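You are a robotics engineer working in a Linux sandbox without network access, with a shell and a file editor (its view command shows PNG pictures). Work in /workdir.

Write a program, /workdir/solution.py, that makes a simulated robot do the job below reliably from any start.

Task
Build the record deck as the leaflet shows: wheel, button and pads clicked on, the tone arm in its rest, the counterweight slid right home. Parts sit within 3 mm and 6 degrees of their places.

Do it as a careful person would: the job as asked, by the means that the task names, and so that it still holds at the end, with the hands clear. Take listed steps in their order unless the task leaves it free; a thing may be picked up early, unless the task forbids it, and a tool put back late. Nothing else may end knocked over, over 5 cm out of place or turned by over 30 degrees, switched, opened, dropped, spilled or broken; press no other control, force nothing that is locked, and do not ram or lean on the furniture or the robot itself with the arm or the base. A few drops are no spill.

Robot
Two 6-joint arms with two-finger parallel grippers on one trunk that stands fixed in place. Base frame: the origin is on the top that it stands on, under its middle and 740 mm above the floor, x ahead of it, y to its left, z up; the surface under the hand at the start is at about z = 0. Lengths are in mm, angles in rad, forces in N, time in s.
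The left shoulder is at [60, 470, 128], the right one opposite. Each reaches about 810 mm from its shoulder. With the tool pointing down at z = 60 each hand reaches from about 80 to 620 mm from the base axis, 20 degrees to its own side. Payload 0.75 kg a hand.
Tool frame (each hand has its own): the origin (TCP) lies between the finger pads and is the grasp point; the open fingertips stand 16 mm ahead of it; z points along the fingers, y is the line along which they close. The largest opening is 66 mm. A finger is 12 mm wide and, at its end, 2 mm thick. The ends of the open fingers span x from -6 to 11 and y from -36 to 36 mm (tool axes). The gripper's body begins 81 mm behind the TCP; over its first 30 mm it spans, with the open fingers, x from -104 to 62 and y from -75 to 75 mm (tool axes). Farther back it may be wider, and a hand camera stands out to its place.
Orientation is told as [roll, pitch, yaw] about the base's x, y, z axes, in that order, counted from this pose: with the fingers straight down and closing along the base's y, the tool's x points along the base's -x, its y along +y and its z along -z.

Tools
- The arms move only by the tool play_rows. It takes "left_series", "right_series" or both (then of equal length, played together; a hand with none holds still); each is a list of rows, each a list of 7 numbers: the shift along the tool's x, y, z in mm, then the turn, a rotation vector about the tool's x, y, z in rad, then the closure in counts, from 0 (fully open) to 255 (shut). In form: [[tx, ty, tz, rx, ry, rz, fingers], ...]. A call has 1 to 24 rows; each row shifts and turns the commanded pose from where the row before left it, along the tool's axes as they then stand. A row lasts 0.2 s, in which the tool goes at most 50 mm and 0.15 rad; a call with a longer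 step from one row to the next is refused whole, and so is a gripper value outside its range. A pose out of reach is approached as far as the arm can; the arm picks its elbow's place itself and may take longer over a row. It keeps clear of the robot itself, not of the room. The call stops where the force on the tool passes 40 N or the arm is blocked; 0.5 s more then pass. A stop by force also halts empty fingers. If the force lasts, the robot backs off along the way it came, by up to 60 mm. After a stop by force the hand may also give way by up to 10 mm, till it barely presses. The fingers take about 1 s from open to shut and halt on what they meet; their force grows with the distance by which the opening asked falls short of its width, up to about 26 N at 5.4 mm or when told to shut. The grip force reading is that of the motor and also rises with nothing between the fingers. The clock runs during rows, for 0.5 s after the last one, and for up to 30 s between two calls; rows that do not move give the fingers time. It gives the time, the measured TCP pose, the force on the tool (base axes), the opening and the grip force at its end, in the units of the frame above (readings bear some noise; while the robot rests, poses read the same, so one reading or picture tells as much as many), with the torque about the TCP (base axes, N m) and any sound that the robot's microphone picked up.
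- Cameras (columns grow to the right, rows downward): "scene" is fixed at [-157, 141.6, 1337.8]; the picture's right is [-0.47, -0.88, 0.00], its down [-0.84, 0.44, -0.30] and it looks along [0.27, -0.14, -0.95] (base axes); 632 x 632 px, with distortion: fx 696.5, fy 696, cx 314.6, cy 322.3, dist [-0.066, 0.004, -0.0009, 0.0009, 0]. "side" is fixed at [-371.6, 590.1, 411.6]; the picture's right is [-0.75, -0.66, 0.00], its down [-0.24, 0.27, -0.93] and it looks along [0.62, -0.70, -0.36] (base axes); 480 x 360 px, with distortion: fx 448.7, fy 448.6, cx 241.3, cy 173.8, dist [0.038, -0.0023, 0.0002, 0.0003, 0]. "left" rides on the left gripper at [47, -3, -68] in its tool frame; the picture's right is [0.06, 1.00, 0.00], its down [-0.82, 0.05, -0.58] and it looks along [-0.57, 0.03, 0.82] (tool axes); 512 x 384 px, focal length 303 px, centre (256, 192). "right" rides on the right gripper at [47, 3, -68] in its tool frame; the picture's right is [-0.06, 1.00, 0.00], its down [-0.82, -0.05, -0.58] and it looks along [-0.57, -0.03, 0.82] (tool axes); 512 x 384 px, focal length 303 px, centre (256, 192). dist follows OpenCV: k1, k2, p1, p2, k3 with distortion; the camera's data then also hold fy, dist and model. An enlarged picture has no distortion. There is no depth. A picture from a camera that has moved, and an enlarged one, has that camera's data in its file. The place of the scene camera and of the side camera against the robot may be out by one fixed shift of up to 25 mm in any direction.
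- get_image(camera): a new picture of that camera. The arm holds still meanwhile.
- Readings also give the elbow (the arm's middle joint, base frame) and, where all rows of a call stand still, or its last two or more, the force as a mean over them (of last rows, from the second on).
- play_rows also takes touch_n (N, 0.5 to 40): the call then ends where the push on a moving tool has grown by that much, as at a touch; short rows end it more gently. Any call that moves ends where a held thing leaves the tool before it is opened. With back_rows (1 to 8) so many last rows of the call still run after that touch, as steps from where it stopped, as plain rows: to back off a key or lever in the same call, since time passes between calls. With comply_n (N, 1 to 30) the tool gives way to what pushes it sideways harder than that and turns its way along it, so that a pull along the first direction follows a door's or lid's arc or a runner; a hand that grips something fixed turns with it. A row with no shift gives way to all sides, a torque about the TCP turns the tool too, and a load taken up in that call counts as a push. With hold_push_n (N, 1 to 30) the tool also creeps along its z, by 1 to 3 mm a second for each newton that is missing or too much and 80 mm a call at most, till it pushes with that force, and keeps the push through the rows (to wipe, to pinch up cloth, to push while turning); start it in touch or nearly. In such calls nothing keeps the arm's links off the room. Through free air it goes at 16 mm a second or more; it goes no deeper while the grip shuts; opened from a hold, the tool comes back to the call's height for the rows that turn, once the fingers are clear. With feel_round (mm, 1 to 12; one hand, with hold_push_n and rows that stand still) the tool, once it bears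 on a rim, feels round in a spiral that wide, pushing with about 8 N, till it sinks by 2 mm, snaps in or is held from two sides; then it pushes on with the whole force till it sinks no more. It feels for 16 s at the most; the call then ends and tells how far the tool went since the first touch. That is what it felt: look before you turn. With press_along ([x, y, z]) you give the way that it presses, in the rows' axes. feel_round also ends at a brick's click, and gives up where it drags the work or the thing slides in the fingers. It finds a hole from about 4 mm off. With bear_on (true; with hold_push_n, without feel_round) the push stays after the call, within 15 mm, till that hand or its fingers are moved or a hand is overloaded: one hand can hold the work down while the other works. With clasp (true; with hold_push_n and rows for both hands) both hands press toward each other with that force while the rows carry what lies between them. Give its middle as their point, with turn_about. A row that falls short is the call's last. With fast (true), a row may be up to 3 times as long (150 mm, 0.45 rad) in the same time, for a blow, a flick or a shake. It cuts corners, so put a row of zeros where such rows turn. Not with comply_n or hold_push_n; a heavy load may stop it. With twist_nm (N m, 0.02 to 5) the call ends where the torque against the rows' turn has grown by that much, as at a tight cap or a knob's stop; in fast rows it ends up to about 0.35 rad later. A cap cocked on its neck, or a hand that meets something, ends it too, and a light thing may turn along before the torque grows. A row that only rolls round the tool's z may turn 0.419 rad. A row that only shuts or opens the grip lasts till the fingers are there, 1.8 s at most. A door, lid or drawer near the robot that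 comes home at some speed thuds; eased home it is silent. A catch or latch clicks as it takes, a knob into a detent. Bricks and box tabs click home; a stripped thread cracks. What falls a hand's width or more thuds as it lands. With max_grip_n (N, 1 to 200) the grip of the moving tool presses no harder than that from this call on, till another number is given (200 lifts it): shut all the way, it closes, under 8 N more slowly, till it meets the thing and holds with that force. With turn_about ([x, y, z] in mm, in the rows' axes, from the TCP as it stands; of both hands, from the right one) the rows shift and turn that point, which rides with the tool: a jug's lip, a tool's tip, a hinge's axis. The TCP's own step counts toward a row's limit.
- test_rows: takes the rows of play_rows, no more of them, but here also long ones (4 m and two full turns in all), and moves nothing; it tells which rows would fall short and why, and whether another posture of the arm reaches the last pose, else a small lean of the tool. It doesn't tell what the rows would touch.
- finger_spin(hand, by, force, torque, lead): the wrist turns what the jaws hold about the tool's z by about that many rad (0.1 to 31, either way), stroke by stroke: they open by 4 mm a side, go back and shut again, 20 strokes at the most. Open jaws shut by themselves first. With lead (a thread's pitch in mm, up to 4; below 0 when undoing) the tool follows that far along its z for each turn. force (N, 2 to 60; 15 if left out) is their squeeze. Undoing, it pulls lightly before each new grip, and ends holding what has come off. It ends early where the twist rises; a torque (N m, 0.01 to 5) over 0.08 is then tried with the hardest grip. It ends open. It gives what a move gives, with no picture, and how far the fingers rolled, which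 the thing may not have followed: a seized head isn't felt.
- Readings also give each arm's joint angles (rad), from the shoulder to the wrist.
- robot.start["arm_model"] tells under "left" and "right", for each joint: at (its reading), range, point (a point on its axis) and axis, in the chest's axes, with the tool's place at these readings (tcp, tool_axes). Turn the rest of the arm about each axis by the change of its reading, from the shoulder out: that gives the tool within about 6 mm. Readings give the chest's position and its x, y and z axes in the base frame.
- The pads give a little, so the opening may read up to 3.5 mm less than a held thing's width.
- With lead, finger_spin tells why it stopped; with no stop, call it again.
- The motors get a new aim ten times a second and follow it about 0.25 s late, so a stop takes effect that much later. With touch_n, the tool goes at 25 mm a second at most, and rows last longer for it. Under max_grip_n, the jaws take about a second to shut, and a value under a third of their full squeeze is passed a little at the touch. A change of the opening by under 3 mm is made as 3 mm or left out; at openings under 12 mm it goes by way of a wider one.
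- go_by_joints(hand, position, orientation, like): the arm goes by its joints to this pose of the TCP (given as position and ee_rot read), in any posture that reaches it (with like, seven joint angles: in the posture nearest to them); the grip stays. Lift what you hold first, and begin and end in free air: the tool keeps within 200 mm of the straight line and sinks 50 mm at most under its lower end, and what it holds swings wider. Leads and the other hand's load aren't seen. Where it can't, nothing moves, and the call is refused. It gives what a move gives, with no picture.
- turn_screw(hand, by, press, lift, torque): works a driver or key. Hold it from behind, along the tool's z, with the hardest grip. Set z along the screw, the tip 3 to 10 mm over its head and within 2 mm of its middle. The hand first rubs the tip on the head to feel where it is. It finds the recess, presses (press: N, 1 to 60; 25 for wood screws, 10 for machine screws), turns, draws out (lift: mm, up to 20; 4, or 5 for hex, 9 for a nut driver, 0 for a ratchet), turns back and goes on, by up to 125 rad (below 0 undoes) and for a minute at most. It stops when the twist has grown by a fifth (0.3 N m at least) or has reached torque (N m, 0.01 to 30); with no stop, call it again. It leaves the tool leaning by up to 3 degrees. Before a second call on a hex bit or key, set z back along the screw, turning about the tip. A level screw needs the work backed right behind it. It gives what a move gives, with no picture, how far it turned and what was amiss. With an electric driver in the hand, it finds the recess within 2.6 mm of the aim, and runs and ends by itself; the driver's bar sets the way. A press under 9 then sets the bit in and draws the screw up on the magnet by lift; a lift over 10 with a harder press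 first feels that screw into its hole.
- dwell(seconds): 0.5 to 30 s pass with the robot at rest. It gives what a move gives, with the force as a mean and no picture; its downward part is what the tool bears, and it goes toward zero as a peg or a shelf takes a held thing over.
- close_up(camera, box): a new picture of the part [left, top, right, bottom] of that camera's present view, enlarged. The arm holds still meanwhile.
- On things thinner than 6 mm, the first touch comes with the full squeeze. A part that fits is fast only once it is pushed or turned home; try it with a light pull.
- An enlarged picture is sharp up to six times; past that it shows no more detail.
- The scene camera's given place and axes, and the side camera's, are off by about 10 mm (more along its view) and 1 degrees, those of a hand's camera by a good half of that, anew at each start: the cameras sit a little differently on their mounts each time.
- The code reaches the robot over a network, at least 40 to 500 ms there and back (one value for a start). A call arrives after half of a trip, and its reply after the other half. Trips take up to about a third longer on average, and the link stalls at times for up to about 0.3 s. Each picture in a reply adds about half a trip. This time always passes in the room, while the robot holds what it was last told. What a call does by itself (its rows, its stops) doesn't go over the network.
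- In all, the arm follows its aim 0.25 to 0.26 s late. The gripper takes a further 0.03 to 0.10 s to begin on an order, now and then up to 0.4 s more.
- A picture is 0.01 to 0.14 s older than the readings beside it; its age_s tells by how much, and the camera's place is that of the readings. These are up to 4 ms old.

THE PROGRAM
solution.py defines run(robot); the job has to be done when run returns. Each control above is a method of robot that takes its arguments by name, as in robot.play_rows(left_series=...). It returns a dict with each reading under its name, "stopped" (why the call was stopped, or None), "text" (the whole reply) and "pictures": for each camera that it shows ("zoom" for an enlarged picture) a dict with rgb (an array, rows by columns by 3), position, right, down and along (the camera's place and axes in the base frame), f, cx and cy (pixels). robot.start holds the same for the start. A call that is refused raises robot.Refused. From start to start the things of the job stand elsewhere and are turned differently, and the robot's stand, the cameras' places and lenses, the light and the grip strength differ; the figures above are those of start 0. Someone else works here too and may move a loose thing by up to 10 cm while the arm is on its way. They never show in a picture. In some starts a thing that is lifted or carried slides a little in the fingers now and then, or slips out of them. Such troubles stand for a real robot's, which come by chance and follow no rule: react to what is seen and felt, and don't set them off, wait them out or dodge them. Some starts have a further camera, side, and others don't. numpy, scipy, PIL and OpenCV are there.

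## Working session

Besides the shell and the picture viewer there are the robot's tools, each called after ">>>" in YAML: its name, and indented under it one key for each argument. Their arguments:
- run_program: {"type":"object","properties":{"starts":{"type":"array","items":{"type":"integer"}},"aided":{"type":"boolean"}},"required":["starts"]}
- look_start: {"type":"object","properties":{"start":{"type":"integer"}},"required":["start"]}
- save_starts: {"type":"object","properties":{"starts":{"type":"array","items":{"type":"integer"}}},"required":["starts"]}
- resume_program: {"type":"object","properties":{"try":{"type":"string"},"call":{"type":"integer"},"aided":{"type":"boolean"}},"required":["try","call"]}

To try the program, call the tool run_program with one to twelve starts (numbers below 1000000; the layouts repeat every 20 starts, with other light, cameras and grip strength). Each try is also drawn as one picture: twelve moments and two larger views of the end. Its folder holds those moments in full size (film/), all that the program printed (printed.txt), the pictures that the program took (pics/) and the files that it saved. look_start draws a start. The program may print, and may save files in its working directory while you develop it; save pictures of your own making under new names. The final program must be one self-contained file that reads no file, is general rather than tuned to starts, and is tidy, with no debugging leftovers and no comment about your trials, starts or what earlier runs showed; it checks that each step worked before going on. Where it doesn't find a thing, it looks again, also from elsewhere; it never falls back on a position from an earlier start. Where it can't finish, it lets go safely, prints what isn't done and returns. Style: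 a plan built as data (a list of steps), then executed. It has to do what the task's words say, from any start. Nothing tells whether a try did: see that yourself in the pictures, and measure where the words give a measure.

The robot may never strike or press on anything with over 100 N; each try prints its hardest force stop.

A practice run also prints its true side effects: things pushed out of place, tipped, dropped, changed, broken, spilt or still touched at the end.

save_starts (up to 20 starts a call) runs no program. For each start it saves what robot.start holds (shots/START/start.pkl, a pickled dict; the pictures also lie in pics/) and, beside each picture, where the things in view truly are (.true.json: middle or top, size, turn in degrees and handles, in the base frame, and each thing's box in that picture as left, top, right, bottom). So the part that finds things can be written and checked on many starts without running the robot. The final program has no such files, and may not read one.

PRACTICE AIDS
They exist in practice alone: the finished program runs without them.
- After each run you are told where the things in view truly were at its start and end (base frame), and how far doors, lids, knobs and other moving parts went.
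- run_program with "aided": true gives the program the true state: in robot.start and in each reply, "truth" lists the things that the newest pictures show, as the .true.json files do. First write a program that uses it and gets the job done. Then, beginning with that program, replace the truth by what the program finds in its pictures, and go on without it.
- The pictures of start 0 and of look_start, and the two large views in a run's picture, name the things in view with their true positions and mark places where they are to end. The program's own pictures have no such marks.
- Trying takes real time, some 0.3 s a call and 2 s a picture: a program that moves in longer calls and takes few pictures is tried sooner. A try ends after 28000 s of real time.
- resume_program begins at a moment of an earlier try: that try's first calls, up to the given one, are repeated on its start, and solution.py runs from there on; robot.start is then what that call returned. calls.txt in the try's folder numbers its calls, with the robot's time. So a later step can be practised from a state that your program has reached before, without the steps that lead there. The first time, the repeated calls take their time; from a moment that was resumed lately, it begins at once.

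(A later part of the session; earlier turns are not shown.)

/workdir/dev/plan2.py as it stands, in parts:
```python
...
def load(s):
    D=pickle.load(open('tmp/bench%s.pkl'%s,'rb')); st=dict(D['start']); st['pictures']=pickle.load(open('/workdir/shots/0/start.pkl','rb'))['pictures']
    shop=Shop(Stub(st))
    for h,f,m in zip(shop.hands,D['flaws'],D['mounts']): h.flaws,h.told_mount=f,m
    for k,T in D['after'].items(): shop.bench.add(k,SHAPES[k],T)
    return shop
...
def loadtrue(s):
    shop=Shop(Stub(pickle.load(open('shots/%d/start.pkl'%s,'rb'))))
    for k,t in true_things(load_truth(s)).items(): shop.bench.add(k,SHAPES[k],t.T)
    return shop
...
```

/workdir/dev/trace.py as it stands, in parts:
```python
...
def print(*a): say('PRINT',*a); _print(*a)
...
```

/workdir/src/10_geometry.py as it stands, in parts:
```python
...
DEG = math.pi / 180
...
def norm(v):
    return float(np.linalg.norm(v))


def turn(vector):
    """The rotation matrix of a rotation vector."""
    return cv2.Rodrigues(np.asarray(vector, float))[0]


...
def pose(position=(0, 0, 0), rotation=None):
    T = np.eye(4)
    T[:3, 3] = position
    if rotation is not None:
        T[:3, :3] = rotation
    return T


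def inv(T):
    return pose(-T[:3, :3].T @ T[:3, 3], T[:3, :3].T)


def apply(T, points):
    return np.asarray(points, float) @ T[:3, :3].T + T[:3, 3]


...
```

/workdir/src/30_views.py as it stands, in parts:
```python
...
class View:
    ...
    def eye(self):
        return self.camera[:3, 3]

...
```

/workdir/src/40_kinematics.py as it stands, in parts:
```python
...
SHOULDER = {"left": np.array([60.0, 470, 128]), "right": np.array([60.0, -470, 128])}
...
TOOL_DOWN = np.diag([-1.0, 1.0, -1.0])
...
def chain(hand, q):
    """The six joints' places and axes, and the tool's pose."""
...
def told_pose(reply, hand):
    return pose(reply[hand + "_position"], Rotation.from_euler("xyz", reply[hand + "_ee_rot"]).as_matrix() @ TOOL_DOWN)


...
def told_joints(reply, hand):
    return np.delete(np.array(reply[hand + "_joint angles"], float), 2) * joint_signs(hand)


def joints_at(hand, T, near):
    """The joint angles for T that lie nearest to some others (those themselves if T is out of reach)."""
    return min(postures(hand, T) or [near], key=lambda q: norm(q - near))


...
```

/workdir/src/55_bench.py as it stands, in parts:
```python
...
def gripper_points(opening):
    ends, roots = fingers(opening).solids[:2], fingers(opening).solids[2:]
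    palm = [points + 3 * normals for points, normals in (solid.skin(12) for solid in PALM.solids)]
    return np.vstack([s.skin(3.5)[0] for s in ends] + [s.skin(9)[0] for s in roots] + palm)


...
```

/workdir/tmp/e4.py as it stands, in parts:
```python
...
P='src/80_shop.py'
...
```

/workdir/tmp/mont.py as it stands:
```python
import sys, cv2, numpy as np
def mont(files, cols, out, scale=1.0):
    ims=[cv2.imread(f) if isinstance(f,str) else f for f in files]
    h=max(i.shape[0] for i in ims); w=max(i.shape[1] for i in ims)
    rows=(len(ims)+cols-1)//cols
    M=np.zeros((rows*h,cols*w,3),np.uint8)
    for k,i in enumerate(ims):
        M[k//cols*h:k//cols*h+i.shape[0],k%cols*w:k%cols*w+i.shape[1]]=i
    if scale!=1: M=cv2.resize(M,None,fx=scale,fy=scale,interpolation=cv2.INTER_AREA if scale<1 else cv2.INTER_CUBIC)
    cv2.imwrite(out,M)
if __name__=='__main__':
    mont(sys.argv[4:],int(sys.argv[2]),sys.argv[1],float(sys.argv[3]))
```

View /workdir/tmp/o.png

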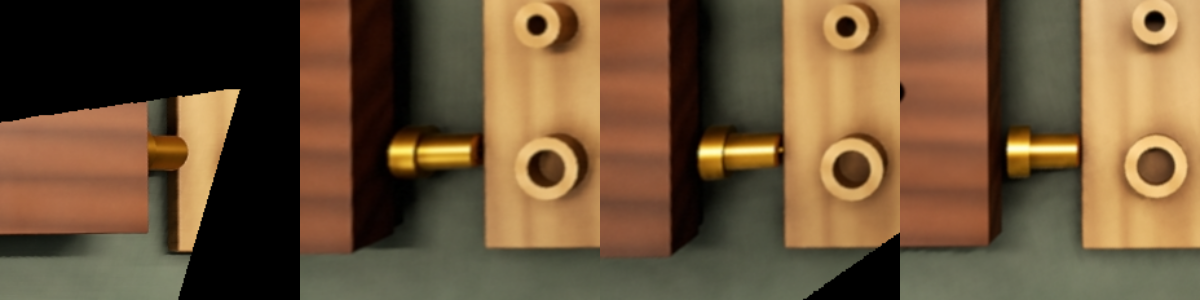

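```bash
cd /workdir; cat > tmp/t3.py <<'E'
import sys; sys.argv=['x']; exec(open('/workdir/dev/plan2.py').read())
D=pickle.load(open('tmp/sv59.pkl','rb')); tr=loadtrue(19).bench
W=D['after']['plinth']@inv(tr['plinth'].T); D['after']['spindle']=W@tr['spindle'].T
pickle.dump(D,open('tmp/sv79.pkl','wb'))
E
python3 tmp/t3.py; python3 dev/mock.py 79; rm tmp/sv79.pkl
```

```text
79 bea:r7 bea:r9 spi:r6 spi:r8 whe:r6 whe:l9 but:r8 but:l8 detour3 detour0 pla:l4 pad:l7 pad:l7 pad:l7 res:r3 pil:r3 ton:r4 wei:r8 [The deck is built.] 572 calls 91s
```

>>> run_program:
  starts: [131,134,135,136,137,139,125]

```text
start 131: the program ran to its end; ended at 1681 s after 1070 calls; force stops 0; side effects: none; picture: runs/042_start131/film.png
truly, at the start (base frame, mm): brass bearing middle [200.0, -235.0, 24.0], turned -90.0 degrees; platter spindle middle [278.0, -239.0, 45.0], turned -123.0 degrees; spoked platter middle [345.0, 247.0, 31.0], turned -90.0 degrees; arm pillar middle [382.0, -181.0, 11.0], turned -81.0 degrees; arm rest middle [395.0, -235.0, 44.0], turned -90.0 degrees; silver tone arm middle [306.0, -375.0, 30.0], turned -90.0 degrees; counterweight middle [398.0, -301.0, 19.0], turned 2.0 degrees; drive wheel middle [154.0, -255.0, 14.0], turned -173.0 degrees; cream start button middle [339.0, -310.0, 17.0], turned -98.0 degrees; red record pad middle [159.0, 309.0, 11.0], turned -66.0 degrees; red record pad middle [168.0, 254.0, 14.0], turned -177.0 degrees; red record pad middle [172.0, 156.0, 14.0], turned -32.0 degrees; record deck plinth middle [270.0, -30.0, 26.0], turned -90.0 degrees; parts board middle [300.0, -310.0, 17.0], turned -90.0 degrees; leaflet middle [563.0, -32.0, 133.0], turned -90.0 degrees; parts board middle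 [305.0, 247.0, 14.0], turned -90.0 degrees
truly, at the end (base frame, mm): brass bearing middle [270.0, 5.0, 32.0], turned -78.0 degrees; platter spindle middle [270.0, 5.0, 52.0], turned -119.0 degrees; spoked platter middle [270.0, 5.0, 66.0], turned -90.0 degrees; arm pillar middle [315.0, -125.0, 52.0], turned 116.0 degrees; arm rest middle [235.0, -125.0, 52.0], turned -91.0 degrees; silver tone arm middle [262.0, -125.0, 84.0], turned -90.0 degrees; counterweight middle [333.0, -125.0, 84.0], turned 90.0 degrees; drive wheel middle [341.0, 76.0, 56.0], turned -62.0 degrees; cream start button middle [191.0, -86.0, 50.0], turned -31.0 degrees; red record pad middle [242.0, -44.0, 75.0], turned -116.0 degrees; red record pad middle [242.0, 53.0, 75.0], turned -159.0 degrees; red record pad middle [326.0, 5.0, 75.0], turned -163.0 degrees; parts board middle [300.0, -310.0, 17.0], turned -90.0 degrees; parts board middle [305.0, 247.0, 14.0], turned -90.0 degrees
pad 1: it isn't where it was
pad 2: it doesn't slip onto its seat
pad 2: it doesn't slip onto its seat
The deck is built.

start 134: the program ran to its end; ended at 1319 s after 639 calls; force stops 0; side effects: none; picture: runs/042_start134/film.png
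truly, at the start (base frame, mm): brass bearing middle [251.0, -184.0, 24.0], turned -94.0 degrees; platter spindle middle [329.0, -197.0, 45.0], turned -54.0 degrees; spoked platter middle [390.0, 300.0, 31.0], turned -90.0 degrees; arm pillar middle [483.0, -183.0, 44.0], turned 179.0 degrees; arm rest middle [445.0, -199.0, 44.0], turned -94.0 degrees; silver tone arm middle [346.0, -332.0, 30.0], turned -94.0 degrees; counterweight middle [445.0, -282.0, 19.0], turned -161.0 degrees; drive wheel middle [261.0, -284.0, 20.0], turned -57.0 degrees; cream start button middle [374.0, -245.0, 17.0], turned 172.0 degrees; red record pad middle [271.0, 332.0, 14.0], turned -22.0 degrees; red record pad middle [184.0, 233.0, 6.0], turned -154.0 degrees; red record pad middle [231.0, 208.0, 14.0], turned 88.0 degrees; record deck plinth middle [320.0, 20.0, 26.0], turned -90.0 degrees; parts board middle [345.0, -266.0, 17.0], turned -94.0 degrees; leaflet middle [610.0, 20.0, 133.0], turned -90.0 degrees; parts board middle [350.0, 300.0, 14.0], turned -90.0 degrees
truly, at the end (base frame, mm): brass bearing middle [320.0, 55.0, 32.0], turned -131.0 degrees; platter spindle middle [320.0, 55.0, 52.0], turned -40.0 degrees; spoked platter middle [320.0, 56.0, 66.0], turned -91.0 degrees; arm pillar middle [365.0, -75.0, 52.0], turned -150.0 degrees; arm rest middle [285.0, -75.0, 52.0], turned -90.0 degrees; silver tone arm middle [311.0, -75.0, 84.0], turned -89.0 degrees; counterweight middle [381.0, -75.0, 84.0], turned -90.0 degrees; drive wheel middle [391.0, 126.0, 56.0], turned -92.0 degrees; cream start button middle [241.0, -36.0, 50.0], turned -143.0 degrees; red record pad middle [376.0, 54.0, 75.0], turned 78.0 degrees; red record pad middle [293.0, 105.0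, 75.0], turned 151.0 degrees; red record pad middle [291.0, 8.0, 75.0], turned -127.0 degrees; parts board middle [349.0, 301.0, 14.0], turned -90.0 degrees; parts board middle [344.0, -267.0, 17.0], turned -95.0 degrees
The deck is built.

start 135: the program ran to its end; ended at 1192 s after 685 calls; force stops 0; side effects: none; picture: runs/042_start135/film.png
truly, at the start (base frame, mm): brass bearing middle [200.0, -235.0, 24.0], turned -90.0 degrees; platter spindle middle [305.0, -227.0, 45.0], turned -175.0 degrees; spoked platter middle [340.0, 250.0, 31.0], turned -90.0 degrees; arm pillar middle [365.0, -177.0, 36.0], turned 29.0 degrees; arm rest middle [395.0, -235.0, 44.0], turned -90.0 degrees; silver tone arm middle [306.0, -375.0, 30.0], turned -90.0 degrees; counterweight middle [412.0, -324.0, 19.0], turned 15.0 degrees; drive wheel middle [222.0, -335.0, 20.0], turned 14.0 degrees; cream start button middle [340.0, -267.0, 17.0], turned 79.0 degrees; red record pad middle [194.0, 327.0, 14.0], turned -111.0 degrees; red record pad middle [123.0, 256.0, 6.0], turned -37.0 degrees; red record pad middle [166.0, 131.0, 10.0], turned 103.0 degrees; record deck plinth middle [270.0, -30.0, 26.0], turned -90.0 degrees; leaflet middle [560.0, -34.0, 133.0], turned -92.0 degrees; parts board middle [300.0, -310.0, 17.0], turned -90.0 degrees; parts board middle [300.0, 250.0, 14.0], turned -90.0 degrees
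truly, at the end (base frame, mm): brass bearing middle [270.0, 5.0, 32.0], turned -84.0 degrees; platter spindle middle [270.0, 5.0, 52.0], turned -168.0 degrees; spoked platter middle [270.0, 6.0, 66.0], turned -89.0 degrees; arm pillar middle [315.0, -125.0, 52.0], turned 7.0 degrees; arm rest middle [235.0, -125.0, 52.0], turned -92.0 degrees; silver tone arm middle [261.0, -126.0, 84.0], turned -89.0 degrees; counterweight middle [332.0, -125.0, 84.0], turned 91.0 degrees; drive wheel middle [341.0, 76.0, 56.0], turned -94.0 degrees; cream start button middle [191.0, -86.0, 50.0], turned -132.0 degrees; red record pad middle [326.0, 7.0, 75.0], turned -42.0 degrees; red record pad middle [243.0, -43.0, 76.0], turned 58.0 degrees; red record pad middle [241.0, 54.0, 75.0], turned -141.0 degrees; parts board middle [300.0, -310.0, 17.0], turned -90.0 degrees; parts board middle [300.0, 250.0, 14.0], turned -90.0 degrees
pad 1: stopped (left hand): the held thing left the tool; the commanded pose is now the measured one
The deck is built.

start 136: the program ran to its end; ended at 542 s after 320 calls; force stops 0; side effects: none; picture: runs/042_start136/film.png
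truly, at the start (base frame, mm): brass bearing middle [152.0, -193.0, 16.0], turned -176.0 degrees; platter spindle middle [293.0, -206.0, 45.0], turned -179.0 degrees; spoked platter middle [330.0, 239.0, 31.0], turned -91.0 degrees; arm pillar middle [429.0, -377.0, 44.0], turned -159.0 degrees; arm rest middle [395.0, -235.0, 44.0], turned -90.0 degrees; silver tone arm middle [306.0, -375.0, 30.0], turned -90.0 degrees; counterweight middle [343.0, -291.0, 19.0], turned 103.0 degrees; drive wheel middle [123.0, -346.0, 12.0], turned -26.0 degrees; cream start button middle [273.0, -282.0, 17.0], turned 6.0 degrees; red record pad middle [180.0, 330.0, 14.0], turned 83.0 degrees; red record pad middle [99.0, 246.0, 6.0], turned 170.0 degrees; red record pad middle [184.0, 180.0, 14.0], turned -91.0 degrees; record deck plinth middle [270.0, -30.0, 26.0], turned -90.0 degrees; parts board middle [300.0, -310.0, 17.0], turned -90.0 degrees; leaflet middle [558.0, -42.0, 133.0], turned -90.0 degrees; parts board middle [290.0, 239.0, 14.0], turned -91.0 degrees
truly, at the end (base frame, mm): brass bearing middle [270.0, 5.0, 32.0], turned 168.0 degrees; platter spindle middle [270.0, 5.0, 53.0], turned -159.0 degrees; spoked platter middle [330.0, 239.0, 31.0], turned -91.0 degrees; arm pillar middle [429.0, -377.0, 44.0], turned -159.0 degrees; arm rest middle [395.0, -235.0, 44.0], turned -90.0 degrees; silver tone arm middle [306.0, -375.0, 30.0], turned -90.0 degrees; counterweight middle [343.0, -291.0, 19.0], turned 103.0 degrees; drive wheel middle [123.0, -346.0, 12.0], turned -26.0 degrees; cream start button middle [273.0, -282.0, 17.0], turned 6.0 degrees; red record pad middle [180.0, 330.0, 14.0], turned 83.0 degrees; red record pad middle [99.0, 246.0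, 6.0], turned 170.0 degrees; red record pad middle [184.0, 180.0, 14.0], turned -91.0 degrees; parts board middle [300.0, -310.0, 17.0], turned -90.0 degrees; parts board middle [290.0, 239.0, 14.0], turned -91.0 degrees
wheel: the right arm fell short
wheel: the right arm fell short
wheel: the right arm fell short
wheel: the right arm fell short
wheel: the right arm fell short
wheel: the right arm fell short
Stopped, as the wheel can't be put in its place. Not in place: wheel, button, platter, pad 1, pad 2, pad 3, rest, pillar, tone arm, weight.

start 137: the program ran to its end; ended at 1362 s after 783 calls; force stops 0; side effects: none; picture: runs/042_start137/film.png
truly, at the start (base frame, mm): brass bearing middle [164.0, -249.0, 24.0], turned 85.0 degrees; platter spindle middle [416.0, -282.0, 45.0], turned -144.0 degrees; spoked platter middle [342.0, 237.0, 31.0], turned -92.0 degrees; arm pillar middle [449.0, -337.0, 36.0], turned 127.0 degrees; arm rest middle [395.0, -235.0, 44.0], turned -90.0 degrees; silver tone arm middle [306.0, -375.0, 30.0], turned -90.0 degrees; counterweight middle [375.0, -305.0, 19.0], turned -90.0 degrees; drive wheel middle [123.0, -260.0, 12.0], turned 14.0 degrees; cream start button middle [311.0, -313.0, 17.0], turned -38.0 degrees; red record pad middle [227.0, 335.0, 14.0], turned -74.0 degrees; red record pad middle [127.0, 272.0, 6.0], turned 72.0 degrees; red record pad middle [182.0, 143.0, 14.0], turned 48.0 degrees; record deck plinth middle [270.0, -30.0, 26.0], turned -90.0 degrees; parts board middle [300.0, -310.0, 17.0], turned -90.0 degrees; leaflet middle [560.0, -30.0, 133.0], turned -90.0 degrees; parts board middle [302.0, 238.0, 14.0], turned -92.0 degrees
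truly, at the end (base frame, mm): brass bearing middle [270.0, 5.0, 32.0], turned 90.0 degrees; platter spindle middle [270.0, 5.0, 53.0], turned 123.0 degrees; spoked platter middle [270.0, 6.0, 66.0], turned -89.0 degrees; arm pillar middle [315.0, -125.0, 52.0], turned 178.0 degrees; arm rest middle [235.0, -125.0, 52.0], turned -89.0 degrees; silver tone arm middle [261.0, -125.0, 84.0], turned -90.0 degrees; counterweight middle [332.0, -125.0, 84.0], turned 90.0 degrees; drive wheel middle [341.0, 76.0, 56.0], turned -79.0 degrees; cream start button middle [191.0, -86.0, 50.0], turned 20.0 degrees; red record pad middle [326.0, 7.0, 75.0], turned -82.0 degrees; red record pad middle [243.0, -43.0, 75.0], turned 150.0 degrees; red record pad middle [241.0, 54.0, 75.0], turned 50.0 degrees; parts board middle [300.0, -310.0, 17.0], turned -90.0 degrees; parts board middle [301.0, 238.0, 14.0], turned -92.0 degrees
wheel: the right arm fell short
The deck is built.

start 139: the program ran to its end; ended at 1859 s after 984 calls; force stops 0; side effects: none; picture: runs/042_start139/film.png
truly, at the start (base frame, mm): brass bearing middle [256.0, -133.0, 10.0], turned 6.0 degrees; platter spindle middle [536.0, -247.0, 10.0], turned -80.0 degrees; spoked platter middle [390.0, 300.0, 31.0], turned -90.0 degrees; arm pillar middle [387.0, -227.0, 44.0], turned -14.0 degrees; arm rest middle [445.0, -185.0, 44.0], turned -90.0 degrees; silver tone arm middle [356.0, -325.0, 30.0], turned -90.0 degrees; counterweight middle [446.0, -239.0, 19.0], turned 145.0 degrees; drive wheel middle [253.0, -230.0, 20.0], turned -92.0 degrees; cream start button middle [330.0, -255.0, 17.0], turned -90.0 degrees; red record pad middle [263.0, 378.0, 14.0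], turned 92.0 degrees; red record pad middle [168.0, 254.0, 6.0], turned -97.0 degrees; red record pad middle [245.0, 240.0, 14.0], turned -90.0 degrees; record deck plinth middle [320.0, 20.0, 26.0], turned -90.0 degrees; parts board middle [350.0, -260.0, 17.0], turned -90.0 degrees; leaflet middle [604.0, 24.0, 133.0], turned -90.0 degrees; parts board middle [350.0, 300.0, 14.0], turned -90.0 degrees
truly, at the end (base frame, mm): brass bearing middle [320.0, 55.0, 32.0], turned 58.0 degrees; platter spindle middle [320.0, 55.0, 52.0], turned -13.0 degrees; spoked platter middle [320.0, 56.0, 66.0], turned -91.0 degrees; arm pillar middle [365.0, -75.0, 52.0], turned 101.0 degrees; arm rest middle [285.0, -75.0, 52.0], turned -90.0 degrees; silver tone arm middle [311.0, -75.0, 84.0], turned -90.0 degrees; counterweight middle [382.0, -75.0, 84.0], turned 91.0 degrees; drive wheel middle [391.0, 126.0, 56.0], turned 82.0 degrees; cream start button middle [241.0, -36.0, 50.0], turned -51.0 degrees; red record pad middle [293.0, 105.0, 75.0], turned 100.0 degrees; red record pad middle [292.0, 8.0, 75.0], turned -178.0 degrees; red record pad middle [376.0, 55.0, 75.0], turned 135.0 degrees; parts board middle [350.0, 300.0, 14.0], turned -90.0 degrees; parts board middle [327.0, -266.0, 17.0], turned -87.0 degrees
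wheel: it isn't where it was
rest: it isn't where it was
pillar: the fingers didn't close on it
pillar: the fingers didn't close on it
The deck is built.

start 125: the program ran to its end; ended at 1410 s after 815 calls; force stops 0; side effects: none; picture: runs/042_start125/film.png
truly, at the start (base frame, mm): brass bearing middle [227.0, -166.0, 24.0], turned 53.0 degrees; platter spindle middle [458.0, -82.0, 10.0], turned -179.0 degrees; spoked platter middle [384.0, 316.0, 31.0], turned -91.0 degrees; arm pillar middle [313.0, -372.0, 44.0], turned -136.0 degrees; arm rest middle [443.0, -192.0, 44.0], turned -91.0 degrees; silver tone arm middle [351.0, -330.0, 30.0], turned -91.0 degrees; counterweight middle [505.0, -269.0, 6.0], turned 100.0 degrees; drive wheel middle [211.0, -265.0, 20.0], turned 60.0 degrees; cream start button middle [377.0, -216.0, 17.0], turned -134.0 degrees; red record pad middle [255.0, 411.0, 14.0], turned -76.0 degrees; red record pad middle [210.0, 288.0, 14.0], turned -5.0 degrees; red record pad middle [201.0, 187.0, 6.0], turned 2.0 degrees; record deck plinth middle [320.0, 20.0, 26.0], turned -90.0 degrees; parts board middle [346.0, -265.0, 17.0], turned -91.0 degrees; leaflet middle [608.0, 28.0, 133.0], turned -89.0 degrees; parts board middle [344.0, 317.0, 14.0], turned -91.0 degrees
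truly, at the end (base frame, mm): brass bearing middle [320.0, 55.0, 32.0], turned 95.0 degrees; platter spindle middle [320.0, 55.0, 53.0], turned -118.0 degrees; spoked platter middle [320.0, 55.0, 66.0], turned -90.0 degrees; arm pillar middle [365.0, -75.0, 52.0], turned -88.0 degrees; arm rest middle [285.0, -75.0, 52.0], turned -89.0 degrees; silver tone arm middle [312.0, -75.0, 84.0], turned -90.0 degrees; counterweight middle [383.0, -75.0, 84.0], turned 90.0 degrees; drive wheel middle [391.0, 126.0, 56.0], turned -115.0 degrees; cream start button middle [241.0, -36.0, 50.0], turned -29.0 degrees; red record pad middle [376.0, 55.0, 75.0], turned 106.0 degrees; red record pad middle [292.0, 104.0, 75.0], turned -175.0 degrees; red record pad middle [292.0, 7.0, 75.0], turned -131.0 degrees; parts board middle [344.0, 317.0, 14.0], turned -91.0 degrees; parts board middle [345.0, -265.0, 17.0], turned -92.0 degrees
spindle: it isn't where it was
spindle: stopped in row 5 (left hand): the held thing left the tool; the commanded pose is now the measured one
spindle: the fingers didn't close on it
weight: stopped in row 5 (right hand): the held thing left the tool; the commanded pose is now the measured one
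The deck is built.
```

```bash
cd /workdir; awk '/== wheel fit/{f=1} f' runs/042_start136/log.txt | cut -c1-330 | head -40; echo; awk '/== wheel fit/{f=1} /== button fit/{f=0} f' runs/042_start137/log.txt | cut -c1-330 | head -20
```

```text
== wheel fit_part clock 322.1 cpu 90
 confirm #195 s0.84 d(0.7 0.9 -0.4 -0.3 -0.4 0.1) v15  
 # 196 play_rows | right hand out of reach, approached as far as the arm can: row 6 (row 6: the arm would meet the robot's body; short by 5.0 mm and 0.0 rad)
take #196  right cost 10.4 lean 50 w23 op35 short0 tool(-6.7 0.0 32.3) !! the right arm fell short
PRINT wheel: the right arm fell short
back_off #200   
 place_parts 2 views; missing [] 2s wheel(116.2 -345.0 11.5) leads
locate #213  (116.2 -345.0 11.5) 
 confirm #216 s0.80 d(-0.6 0.4 -0.5 -0.3 -0.5 -0.3) v16  
take #216  right cost 12.4 lean 50 w23 op31 short0 tool(10.6 0.0 30.0) 
 confirm #219 s0.84 d(0.6 0.2 -0.0 0.0 0.1 -0.0) v17  
 # 220 play_rows | right hand out of reach, approached as far as the arm can: row 6 (row 6: the arm would meet the robot's body; short by 6.0 mm and 0.0 rad)
take #220  right cost 14.6 lean 50 w23 op31 short0 tool(-6.7 0.0 32.3) !! the right arm fell short
PRINT wheel: the right arm fell short
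back_off #224   
 place_parts 2 views; missing [] 2s wheel(116.1 -345.0 11.4) leads
locate #237  (116.1 -345.0 11.4) 
 confirm #240 s0.85 d(-0.2 0.5 -0.1 -0.3 -0.5 -0.4) v18  
 # 241 play_rows | right hand out of reach, approached as far as the arm can: row 6 (row 6: the arm would meet the robot's body; short by 4.0 mm and 0.0 rad)
take #241  right cost 17.2 lean 50 w23 op35 short0 tool(-6.7 0.0 34.6) !! the right arm fell short
PRINT wheel: the right arm fell short
back_off #245   
 place_parts 2 views; missing [] 2s wheel(116.1 -344.9 11.4) leads
locate #258  (116.1 -344.9 11.4) 
 confirm #261 s0.80 d(-0.4 0.2 -0.3 -0.3 -0.6 -0.3) v19  
take #261  right cost 17.1 lean 50 w23 op31 short0 tool(10.6 0.0 32.2) 
 confirm #264 s0.84 d(0.6 0.1 0.1 0.1 0.2 -0.0) v20  
 # 265 play_rows | right hand out of reach, approached as far as the arm can: row 6 (row 6: the arm would meet the robot's body; short by 5.0 mm and 0.0 rad)
take #265  right cost 20.6 lean 50 w23 op31 short0 tool(-6.7 0.0 32.3) !! the right arm fell short
PRINT wheel: the right arm fell short
back_off #269   
 place_parts 2 views; missing [] 1s wheel(116.1 -344.9 11.3) leads
locate #282  (116.1 -344.9 11.3) 
 confirm #286 s0.83 d(-0.1 -0.1 0.1 -0.3 -0.6 -0.4) v21  
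 # 287 play_rows | right hand out of reach, approached as far as the arm can: row 6 (row 6: the arm would meet the robot's body; short by 6.0 mm and 0.0 rad)
take #287  right cost 10.1 lean 75 w23 op41 short0 tool(11.7 0.0 22.8) !! the right arm fell short
PRINT wheel: the right arm fell short
back_off #291   
 place_parts 2 views; missing [] 2s wheel(116.0 -345.1 11.4) leads
locate #304  (116.0 -345.1 11.4) 

== wheel fit_part clock 338.2 cpu 86
 confirm #198 s0.85 d(0.6 2.2 0.8 0.6 -2.6 0.7) v15  
take #198  right cost 7.9 lean 42 w23 op41 short0 tool(-3.7 0.0 31.3) 
 confirm #201 s0.74 d(-0.4 0.3 -0.6 0.0 -0.1 -0.1) v16  
 # 202 play_rows | right hand out of reach, approached as far as the arm can: row 1 (row 1: the arm would meet the robot's body; short by 6.0 mm and 0.0 rad)
take #202  right cost 8.6 lean 42 w23 op41 short0 tool(8.1 0.0 27.3) !! the right arm fell short
PRINT wheel: the right arm fell short
back_off #204   
 place_parts 2 views; missing [] 1s wheel(113.2 -264.5 12.3) leads
locate #216  (113.2 -264.5 12.3) 
 confirm #219 s0.84 d(-0.3 1.5 0.4 0.3 -1.3 -0.3) v17  
 inspect #224 s0.80 h8 d(-0.3 -0.2 -0.0 -0.1 0.0 -0.4) v18 open 21.4 
take #224  right cost 9.6 lean 50 w23 op35 short0 tool(-6.7 0.0 30.1) 
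refit #229 s0.72 d(-1.5 0.0 0.7 -0.0 0.0 -0.0) v19 rot(0.0 0.0 -0.4) 
inspect #233 s0.82 h9 d(0.1 -0.2 0.1 -0.2 -0.0 0.0) v20 open 21.4 
 settle #239  (-0.1 1.0 6.5) (-0.3 0.5 7.0) (0.2 -0.9 7.4) (0.1 -0.9 7.4) (-0.1 0.2 7.4) 
 inspect #242 s0.80 h9 d(0.1 -0.1 0.0 0.0 -0.0 -0.0) v21 open 21.4 
slip_on #242  True (-0.3 0.2 -1.3) (-0.3 -0.0 -4.1)2 F(4.4 5.0 0.4) 
 # 248 play_rows | heard: snap
drive #248  (-0.4 -0.3 16.6) (-0.2 -0.6 14.5)2 (-0.1 -0.5 13.8)3 (-0.1 -0.8 13.5)7 (-0.2 -0.9 13.1)12 (0.2 -1.2 11.9)16 F(3.1 3.5 14.8) 
```

```bash
cd /workdir; cat src/40_kinematics.py
```

```text
# ---------------------------------------------------------------- the arms' kinematics

SHOULDER = {"left": np.array([60.0, 470, 128]), "right": np.array([60.0, -470, 128])}
JOINT_AXES = (Z, Y, Y, Z, Y, Z)
LINKS = np.array([[0, 0, 0], [59.5, 0, 300], [0, 0, 200], [0, 0, 100], [0, 0, 105], [0, 0, 94.9]])
JOINT_RANGE = np.array([[-175, 175], [-104, 70], [2, 178], [-175, 175], [-105, 126], [-175, 175]]) * DEG
TOOL_DOWN = np.diag([-1.0, 1.0, -1.0])
LINK_WEIGHTS = np.array([0, 0.8, 0.33, 0.4, 0.12, 0.55]) * 9.81e-3
LINK_MIDDLES = np.array([0, 0.7, 0.5, 0.5, 0.5, -0.3])
SAG = np.array([0, 0.21, 0.11, 0.95, 0.47, 0]) * DEG
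FRICTION = np.array([0.17, 0.55, 0.48, 0.17, 0.27, 0.22]) * DEG
FRICTION_UNDER_LOAD = np.array([0, 0.09, 0, 0, 0, 0]) * DEG
STIFFNESS = np.array([3, 3.5, 7, 1.35, 2.5, 1.25]) / DEG


def chain(hand, q):
    """The six joints' places and axes, and the tool's pose."""
    p, R, places, axes = SHOULDER[hand], np.eye(3), [], []
    for angle, axis, link in zip(q, JOINT_AXES, LINKS):
        places.append(p)
        axes.append(R @ axis)
        R = R @ turn(axis * angle)
        p = p + R @ link
    return np.array(places), np.array(axes), pose(p, R)


def jacobian(hand, q):
    places, axes, T = chain(hand, q)
    return np.c_[np.cross(axes, T[:3, 3] - places), axes].T


def postures(hand, T):
    """The elbow-up joint angles (two wrist flips) that put the tool at T; none if out of reach."""
    wrist = T[:3, 3] - T[:3, 2] * LINKS[4:, 2].sum() - SHOULDER[hand]
    upper, fore, bend = norm(LINKS[1]), LINKS[2:4, 2].sum(), math.atan2(LINKS[1, 0], LINKS[1, 2])
    cosine = (wrist @ wrist - upper ** 2 - fore ** 2) / (2 * upper * fore)
    if abs(cosine) > 0.995:
        return []
    elbow = math.acos(cosine)
    waist = math.atan2(wrist[1], wrist[0])
    shoulder = (math.atan2(math.hypot(wrist[0], wrist[1]), wrist[2]) - bend
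                - math.atan2(fore * math.sin(elbow), upper + fore * cosine))
    M = (turn(Z * waist) @ turn(Y * (shoulder + elbow + bend))).T @ T[:3, :3]
    roll, pitch = math.atan2(M[1, 2], M[0, 2]), math.acos(float(np.clip(M[2, 2], -1, 1)))
    spin = math.atan2(M[2, 1], -M[2, 0])
    return [np.array([waist, shoulder, elbow + bend, wrap(roll + flip), math.cos(flip) * pitch, wrap(spin + flip)])
            for flip in (0, math.pi)]


def joint_room(q):
    """The least distance of any joint from its end."""
    return float(np.minimum(q - JOINT_RANGE[:, 0], JOINT_RANGE[:, 1] - q).min())


def told_pose(reply, hand):
    return pose(reply[hand + "_position"], Rotation.from_euler("xyz", reply[hand + "_ee_rot"]).as_matrix() @ TOOL_DOWN)


def joint_signs(hand):
    return np.array([-1, 1, 1, -1, 1, -1]) if hand == "left" else np.ones(6)


def told_joints(reply, hand):
    return np.delete(np.array(reply[hand + "_joint angles"], float), 2) * joint_signs(hand)


def joints_at(hand, T, near):
    """The joint angles for T that lie nearest to some others (those themselves if T is out of reach)."""
    return min(postures(hand, T) or [near], key=lambda q: norm(q - near))


def slack_band(hand, q):
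    """The middle and the half width of the band in which a joint's aim can lie without moving it."""
    places, axes, T = chain(hand, q)
    middles = places + (np.vstack([places[1:], T[:3, 3]]) - places) * LINK_MIDDLES[:, None]
    levers = np.array([LINK_WEIGHTS[j:] @ (middles[j:] - places[j]) for j in range(6)])
    torques = axes[:, 1] * levers[:, 0] - axes[:, 0] * levers[:, 1]
    return -SAG * torques, FRICTION + FRICTION_UNDER_LOAD * abs(torques)


def steering(levers, axis):
    """Two light joints that steer a point across an axis, and the least lever that they have."""
    across = levers[:3] - np.outer(axis, axis @ levers[:3])
    pairs = [(pair, np.linalg.svd(across[:, pair], compute_uv=False)[-1]) for pair in ([3, 4], [0, 4], [0, 3])]
    return pairs[0] if pairs[0][1] > 85 else max(pairs, key=lambda pair: pair[1])
```

```bash
cd /workdir; grep -l "robot's body\|own body\|meet the" runs/*/log.txt; cat > tmp/t4.py <<'E'
exec(open('/workdir/dev/lib.py').read())
np.set_printoptions(precision=0)
def segd(P,a,b):
    t=np.clip((P-a)@(b-a)/((b-a)@(b-a)),0,1); return np.linalg.norm(P-a-t[:,None]*(b-a),axis=1)
def feat(n,r):
    T=told_pose(r,n); q=joints_at(n,T,told_joints(r,n)); pl=chain(n,q)[0]; G=gripper_points(round(r[n+'_gripper_width'])); P=apply(T,G)
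    db=segd(P,SHOULDER[n]*(1,1,0),SHOULDER[n]+47*Z); du=segd(P,pl[1],pl[2]); dp=np.hypot(*P[:,:2].T)
    wr=np.linspace(pl[4],pl[5],6)
    return q/DEG,T[:3,3],'base %.0f%s z%.0f upper %.0f%s post %.0f wrist-base %.0f wrist-upper %.0f'%(db.min(),G[db.argmin()],P[db.argmin(),2],du.min(),G[du.argmin()],dp.min(),segd(wr,SHOULDER[n]*(1,1,0),SHOULDER[n]+47*Z).min(),segd(wr,pl[1],pl[2]).min()),db.min(),du.min(),dp.min()
if __name__=='__main__':
  low=[]
  for p in sorted(glob.glob('runs/0[34]*/calls.pkl')):
    for k,(name,kw,r) in enumerate(pickle.load(open(p,'rb'))):
        if name!='play_rows': continue
        n='left' if 'left_series' in kw else 'right'
        if 'meet the' in r['text']: print(p[5:-10],k+1,n,*feat(n,r)[:3],re.search(r'meet the[^)]*',r['text'])[0][9:50])
        elif np.hypot(*(r[n+'_position']-SHOULDER[n])[:2])<260 or np.hypot(*r[n+'_position'][:2])<200: low.append((p[5:-10],k+1,n,*feat(n,r)))
  for i in (6,7,8):
    print('OK lowest',i)
    for l in sorted(low,key=lambda l:l[i])[:7]: print(*l[:6])
E
python3 tmp/t4.py
```

```text
runs/021_start0/log.txt
runs/034_start0/log.txt
runs/042_start136/log.txt
runs/042_start137/log.txt
034_start0 129 left [-98. -24. 156.  34.  59.  31.] [136. 322.  52.] base 71[  29.  -78. -100.] z135 upper 71[  29.  -78. -100.] post 244 wrist-base 153 wrist-upper 154 robot's body; short by 9.0 mm and 0.0 rad
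042_start136 196 right [103.   2. 145. -20.  71. -40.] [  95. -336.   24.] base 87[ 29.  78. -56.] z104 upper 90[ 29.  78. -56.] post 196 wrist-base 179 wrist-upper 181 robot's body; short by 5.0 mm and 0.0 rad
042_start136 220 right [104.   2. 145. -20.  71. -39.] [  95. -337.   24.] base 87[ 29.  78. -56.] z103 upper 90[ 29.  78. -56.] post 196 wrist-base 178 wrist-upper 181 robot's body; short by 6.0 mm and 0.0 rad
042_start136 241 right [104.   2. 145. -20.  71. -39.] [  93. -337.   22.] base 86[ 29.  78. -56.] z101 upper 90[ 29.  78. -56.] post 196 wrist-base 178 wrist-upper 181 robot's body; short by 4.0 mm and 0.0 rad
042_start136 265 right [103.   2. 145. -20.  71. -39.] [  95. -337.   24.] base 87[ 29.  78. -56.] z103 upper 90[ 29.  78. -56.] post 196 wrist-base 178 wrist-upper 181 robot's body; short by 5.0 mm and 0.0 rad
042_start136 287 right [ 81. -13. 148.  -8.  64. 114.] [ 107. -336.   34.] base 80[-29. -78. -56.] z112 upper 81[-29. -78. -56.] post 237 wrist-base 169 wrist-upper 169 robot's body; short by 6.0 mm and 0.0 rad
042_start136 314 right [ 83. -11. 149.  -8.  62. -65.] [ 102. -335.   26.] base 80[ 29.  78. -56.] z105 upper 83[ 29.  78. -56.] post 224 wrist-base 170 wrist-upper 170 robot's body; short by 5.0 mm and 0.0 rad
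042_start137 202 right [130.  -4. 149. -43.  68. 145.] [  64. -278.   48.] base 109[ 17. -78. -56.] z77 upper 108[ -29.  -78. -100.] post 207 wrist-base 189 wrist-upper 189 robot's body; short by 6.0 mm and 0.0 rad
OK lowest 6
041_start102 86 left [-77. -46. 129.  -2. 114.  -1.] [ 70. 408. 224.] base 67[ 9. 33. 15.] z212 upper 93[ 9. 33. 15.] post 278 wrist-base 167 wrist-upper 182
034_start0 132 left [-107.  -30.  149.   29.   75.   32.] [111. 322.  98.] base 68[ 29. -78. -67.] z152 upper 70[ 29. -78. -56.] post 245 wrist-base 152 wrist-upper 160
034_start0 127 left [-100.  -27.  153.   31.   65.   33.] [128. 321.  70.] base 71[  29.  -78. -100.] z153 upper 72[ 29. -78. -78.] post 243 wrist-base 153 wrist-upper 156
034_start0 131 left [-98. -24. 156.  34.  60.  31.] [136. 322.  52.] base 71[  29.  -78. -100.] z135 upper 71[  29.  -78. -100.] post 244 wrist-base 153 wrist-upper 154
040_start92 82 right [ 77. -45. 126.   4. 114.   2.] [  64. -395.  234.] base 77[  9. -18.  15.] z221 upper 103[  9. -18.  15.] post 270 wrist-base 180 wrist-upper 192
042_start136 317 right [ 83. -11. 149.  -8.  62. -65.] [ 102. -336.   25.] base 79[ 29.  78. -56.] z104 upper 83[ 29.  78. -56.] post 225 wrist-base 169 wrist-upper 170
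042_start136 290 right [ 81. -13. 148.  -8.  63. 114.] [ 107. -337.   33.] base 80[-29. -78. -56.] z112 upper 81[-29. -78. -56.] post 237 wrist-base 169 wrist-upper 169
OK lowest 7
034_start0 132 left [-107.  -30.  149.   29.   75.   32.] [111. 322.  98.] base 68[ 29. -78. -67.] z152 upper 70[ 29. -78. -56.] post 245 wrist-base 152 wrist-upper 160
034_start0 131 left [-98. -24. 156.  34.  60.  31.] [136. 322.  52.] base 71[  29.  -78. -100.] z135 upper 71[  29.  -78. -100.] post 244 wrist-base 153 wrist-upper 154
034_start0 127 left [-100.  -27.  153.   31.   65.   33.] [128. 321.  70.] base 71[  29.  -78. -100.] z153 upper 72[ 29. -78. -78.] post 243 wrist-base 153 wrist-upper 156
042_start136 290 right [ 81. -13. 148.  -8.  63. 114.] [ 107. -337.   33.] base 80[-29. -78. -56.] z112 upper 81[-29. -78. -56.] post 237 wrist-base 169 wrist-upper 169
042_start136 317 right [ 83. -11. 149.  -8.  62. -65.] [ 102. -336.   25.] base 79[ 29.  78. -56.] z104 upper 83[ 29.  78. -56.] post 225 wrist-base 169 wrist-upper 170
042_start136 268 right [104.   2. 145. -20.  71. -39.] [  95. -338.   24.] base 86[ 29.  78. -56.] z103 upper 90[ 29.  78. -56.] post 196 wrist-base 178 wrist-upper 181
042_start136 244 right [104.   3. 145. -20.  71. -39.] [  94. -338.   22.] base 86[ 29.  78. -56.] z101 upper 90[ 29.  78. -56.] post 196 wrist-base 177 wrist-upper 181
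OK lowest 8
041_start107 238 left [-85.  42.  67.   7. 108.   3.] [119.  64.  53.] base 392[  9. -21.  15.] z44 upper 218[ 68. -12. -93.] post 35 wrist-base 467 wrist-upper 286
041_start107 243 left [-84.  35.  79.   8. 102.   3.] [122.  95.  60.] base 363[  9. -11.  15.] z52 upper 228[ 68. -12. -93.] post 41 wrist-base 435 wrist-upper 293
041_start107 241 left [-84.  40.  81.   7.  96.   3.] [122.  97.  10.] base 361[  9. -11.  15.] z2 upper 242[ 68. -12. -93.] post 41 wrist-base 434 wrist-upper 299
041_start107 240 left [-84.  40.  81.   7.  96.   3.] [122.  97.  10.] base 359[  9. -21.  15.] z2 upper 242[ 68. -12. -93.] post 41 wrist-base 434 wrist-upper 299
041_start107 242 left [-84.  38.  80.   7.  98.   3.] [122.  96.  29.] base 362[  9. -11.  15.] z22 upper 237[ 68. -12. -93.] post 41 wrist-base 434 wrist-upper 297
042_start139 334 left [-82.  42.  67.   4. 109.   8.] [126.  68.  55.] base 388[  9. -21.  15.] z50 upper 215[ 68. -12. -93.] post 49 wrist-base 465 wrist-upper 284
039_start64 404 right [ 83.  26.  73. -16.  81. -67.] [174.   4. 137.] base 402[ 29.  78. -56.] z190 upper 253[  28.   38. -215.] post 49 wrist-base 486 wrist-upper 300
```

```bash
cd /workdir; cat > tmp/t5.py <<'E'
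__name__='x'; exec(open('/workdir/tmp/t4.py').read())
for run,ks in (('042_start136',(196,287)),('042_start137',(202,)),('034_start0',(129,))):
    C=pickle.load(open('runs/%s/calls.pkl'%run,'rb')); aim={}
    for k,(name,kw,r) in enumerate(C,1):
        if name=='go_by_joints': aim[kw['hand']]=pose(kw['position'],Rotation.from_euler('xyz',kw['orientation']).as_matrix()@TOOL_DOWN)
        if name=='play_rows':
            n='left' if 'left_series' in kw else 'right'
            for i,row in enumerate(kw[n+'_series'],1):
                aim[n]=aim.get(n,np.eye(4))@pose(row[:3],turn(row[3:6]))
                if k in ks:
                    rr=dict(r); rr[n+'_position']=aim[n][:3,3]; rr[n+'_ee_rot']=Rotation.from_matrix(aim[n][:3,:3]@TOOL_DOWN).as_euler('xyz'); print(run,k,i,*feat(n,rr)[:3])
            if k in ks: print(r['text'].split('\n')[0][:250], r[n+'_position'])
            if r['stopped']: aim[n]=told_pose(r,n)
E
python3 tmp/t5.py | cut -c1-250; ls runs/042_start136/film | head -20
```

```text
042_start136 196 1 [106.  -0. 140. -18.  79. -40.] [  80. -323.   49.] base 103[ 29.  78. -56.] z129 upper 101[ 29.  78. -56.] post 182 wrist-base 194 wrist-upper 192
042_start136 196 2 [105.   0. 141. -18.  77. -40.] [  85. -328.   42.] base 98[ 29.  78. -56.] z121 upper 97[ 29.  78. -56.] post 186 wrist-base 189 wrist-upper 188
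042_start136 196 3 [105.   1. 143. -19.  75. -40.] [  89. -332.   34.] base 93[ 29.  78. -56.] z114 upper 94[ 29.  78. -56.] post 190 wrist-base 184 wrist-upper 185
042_start136 196 4 [104.   2. 144. -20.  72. -39.] [  94. -336.   27.] base 88[ 29.  78. -56.] z106 upper 91[ 29.  78. -56.] post 194 wrist-base 180 wrist-upper 182
042_start136 196 5 [103.   2. 145. -20.  71. -39.] [  97. -339.   23.] base 85[ 29.  78. -56.] z102 upper 89[ 29.  78. -56.] post 197 wrist-base 177 wrist-upper 180
042_start136 196 6 [103.   3. 146. -21.  70. -39.] [  99. -341.   19.] base 83[ 29.  78. -56.] z98 upper 88[ 29.  78. -56.] post 199 wrist-base 174 wrist-upper 178
042_start136 196 7 [102.   3. 147. -21.  69. -39.] [ 102. -344.   15.] base 80[ 29.  78. -56.] z94 upper 87[ 29.  78. -56.] post 202 wrist-base 172 wrist-upper 177
042_start136 196 8 [102.   3. 147. -21.  69. -39.] [ 102. -344.   15.] base 80[ 29.  78. -56.] z94 upper 87[ 29.  78. -56.] post 202 wrist-base 172 wrist-upper 177
042_start136 196 9 [102.   2. 146. -21.  69. -39.] [ 100. -340.   18.] base 83[ 29.  78. -56.] z96 upper 89[ 29.  78. -56.] post 200 wrist-base 175 wrist-upper 179
clock: 336.1 [95.4, -336.5, 24.0]
042_start136 287 1 [ 82. -16. 144.  -7.  72. 113.] [ 104. -326.   63.] base 89[-29. -78. -56.] z142 upper 90[-29. -78. -56.] post 226 wrist-base 179 wrist-upper 180
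042_start136 287 2 [ 82. -16. 145.  -8.  69. 113.] [ 105. -330.   54.] base 86[-29. -78. -56.] z133 upper 86[-29. -78. -56.] post 229 wrist-base 176 wrist-upper 176
042_start136 287 3 [ 82. -15. 147.  -8.  67. 114.] [ 106. -333.   45.] base 83[-29. -78. -56.] z124 upper 83[-29. -78. -56.] post 233 wrist-base 173 wrist-upper 173
042_start136 287 4 [ 81. -13. 148.  -9.  64. 114.] [ 108. -336.   36.] base 80[-29. -78. -56.] z115 upper 81[-29. -78. -56.] post 236 wrist-base 170 wrist-upper 170
042_start136 287 5 [ 81. -13. 149.  -9.  63. 114.] [ 108. -338.   31.] base 79[-29. -78. -56.] z110 upper 81[-29. -78. -56.] post 238 wrist-base 168 wrist-upper 168
042_start136 287 6 [ 81. -12. 149.  -9.  62. 114.] [ 109. -340.   26.] base 77[-29. -78. -56.] z105 upper 81[-29. -78. -56.] post 240 wrist-base 166 wrist-upper 167
042_start136 287 7 [ 81. -11. 150.  -9.  60. 114.] [ 110. -342.   21.] base 76[-29. -78. -56.] z100 upper 81[-29. -78. -67.] post 242 wrist-base 165 wrist-upper 166
042_start136 287 8 [ 81. -11. 150.  -9.  60. 114.] [ 110. -342.   21.] base 76[-29. -78. -56.] z100 upper 81[-29. -78. -67.] post 242 wrist-base 165 wrist-upper 166
042_start136 287 9 [ 81. -12. 150.  -9.  60. 114.] [ 109. -338.   24.] base 78[-29. -78. -56.] z102 upper 82[-29. -78. -56.] post 241 wrist-base 167 wrist-upper 168
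clock: 478.9 [107.1, -336.5, 33.5]
042_start137 202 1 [128.  -3. 149. -44.  67. 145.] [  71. -277.   44.] base 108[ 17. -78. -56.] z72 upper 108[ -29.  -78. -100.] post 207 wrist-base 188 wrist-upper 189
042_start137 202 2 [127.  -2. 150. -46.  65. 146.] [  78. -276.   37.] base 108[ 29. -78. -56.] z57 upper 109[ -29.  -78. -100.] post 207 wrist-base 188 wrist-upper 189
042_start137 202 3 [125.  -1. 151. -48.  63. 147.] [  85. -274.   31.] base 109[ 29. -78. -56.] z50 upper 110[ -29.  -78. -100.] post 207 wrist-base 187 wrist-upper 188
042_start137 202 4 [123.   0. 152. -50.  61. 149.] [  92. -273.   24.] base 109[ 29. -78. -67.] z51 upper 112[ -29.  -78. -100.] post 207 wrist-base 187 wrist-upper 188
042_start137 202 5 [122.   1. 152. -51.  60. 149.] [  96. -272.   20.] base 109[ 29. -78. -78.] z55 upper 114[ -17.  -78. -100.] post 207 wrist-base 188 wrist-upper 187
042_start137 202 6 [121.   2. 152. -53.  59. 150.] [ 100. -271.   17.] base 109[ 29. -78. -78.] z51 upper 115[ -17.  -78. -100.] post 207 wrist-base 188 wrist-upper 187
042_start137 202 7 [119.   3. 153. -54.  58. 151.] [ 104. -271.   13.] base 109[ 29. -78. -89.] z55 upper 117[ -17.  -78. -100.] post 207 wrist-base 188 wrist-upper 186
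042_start137 202 8 [119.   3. 153. -54.  58. 151.] [ 104. -271.   13.] base 109[ 29. -78. -89.] z55 upper 117[ -17.  -78. -100.] post 207 wrist-base 188 wrist-upper 186
042_start137 202 9 [120.   2. 152. -54.  58. 151.] [ 102. -267.   17.] base 112[ 29. -78. -89.] z58 upper 118[ -17.  -78. -100.] post 204 wrist-base 190 wrist-upper 188
clock: 358.8 [64.5, -278.0, 48.5]
034_start0 129 1 [-99. -25. 155.  33.  62.  32.] [134. 322.  60.] base 71[  29.  -78. -100.] z143 upper 72[ 29. -78. -89.] post 243 wrist-base 154 wrist-upper 155
034_start0 129 2 [-98. -23. 156.  34.  59.  31.] [138. 322.  51.] base 71[  29.  -78. -100.] z134 upper 72[  29.  -78. -100.] post 243 wrist-base 154 wrist-upper 155
034_start0 129 3 [-96. -22. 157.  36.  57.  30.] [142. 322.  43.] base 72[  29.  -78. -100.] z125 upper 72[  29.  -78. -100.] post 243 wrist-base 154 wrist-upper 155
034_start0 129 4 [-95. -20. 158.  38.  54.  29.] [146. 322.  34.] base 73[  29.  -78. -100.] z117 upper 74[  29.  -78. -100.] post 244 wrist-base 154 wrist-upper 155
034_start0 129 5 [-94. -18. 158.  39.  52.  28.] [149. 322.  29.] base 74[  29.  -78. -100.] z112 upper 76[  29.  -78. -100.] post 244 wrist-base 154 wrist-upper 155
034_start0 129 6 [-93. -17. 159.  40.  50.  28.] [151. 323.  25.] base 75[  29.  -78. -100.] z107 upper 77[  29.  -78. -100.] post 244 wrist-base 154 wrist-upper 155
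034_start0 129 7 [-92. -16. 159.  41.  49.  27.] [153. 323.  20.] base 75[  29.  -78. -100.] z103 upper 80[  29.  -78. -100.] post 245 wrist-base 154 wrist-upper 155
034_start0 129 8 [-92. -16. 159.  41.  49.  27.] [153. 323.  20.] base 75[  29.  -78. -100.] z103 upper 80[  29.  -78. -100.] post 245 wrist-base 154 wrist-upper 155
034_start0 129 9 [-92. -17. 158.  41.  49.  27.] [153. 319.  23.] base 78[  29.  -78. -100.] z105 upper 81[  29.  -78. -100.] post 242 wrist-base 156 wrist-upper 157
clock: 219.7 [136.3, 321.7, 51.9]
00_0s.png
01_31s.png
02_56s.png
03_108s.png
04_135s.png
05_170s.png
06_201s.png
07_254s.png
08_301s.png
09_381s.png
10_454s.png
11_542s.png
```

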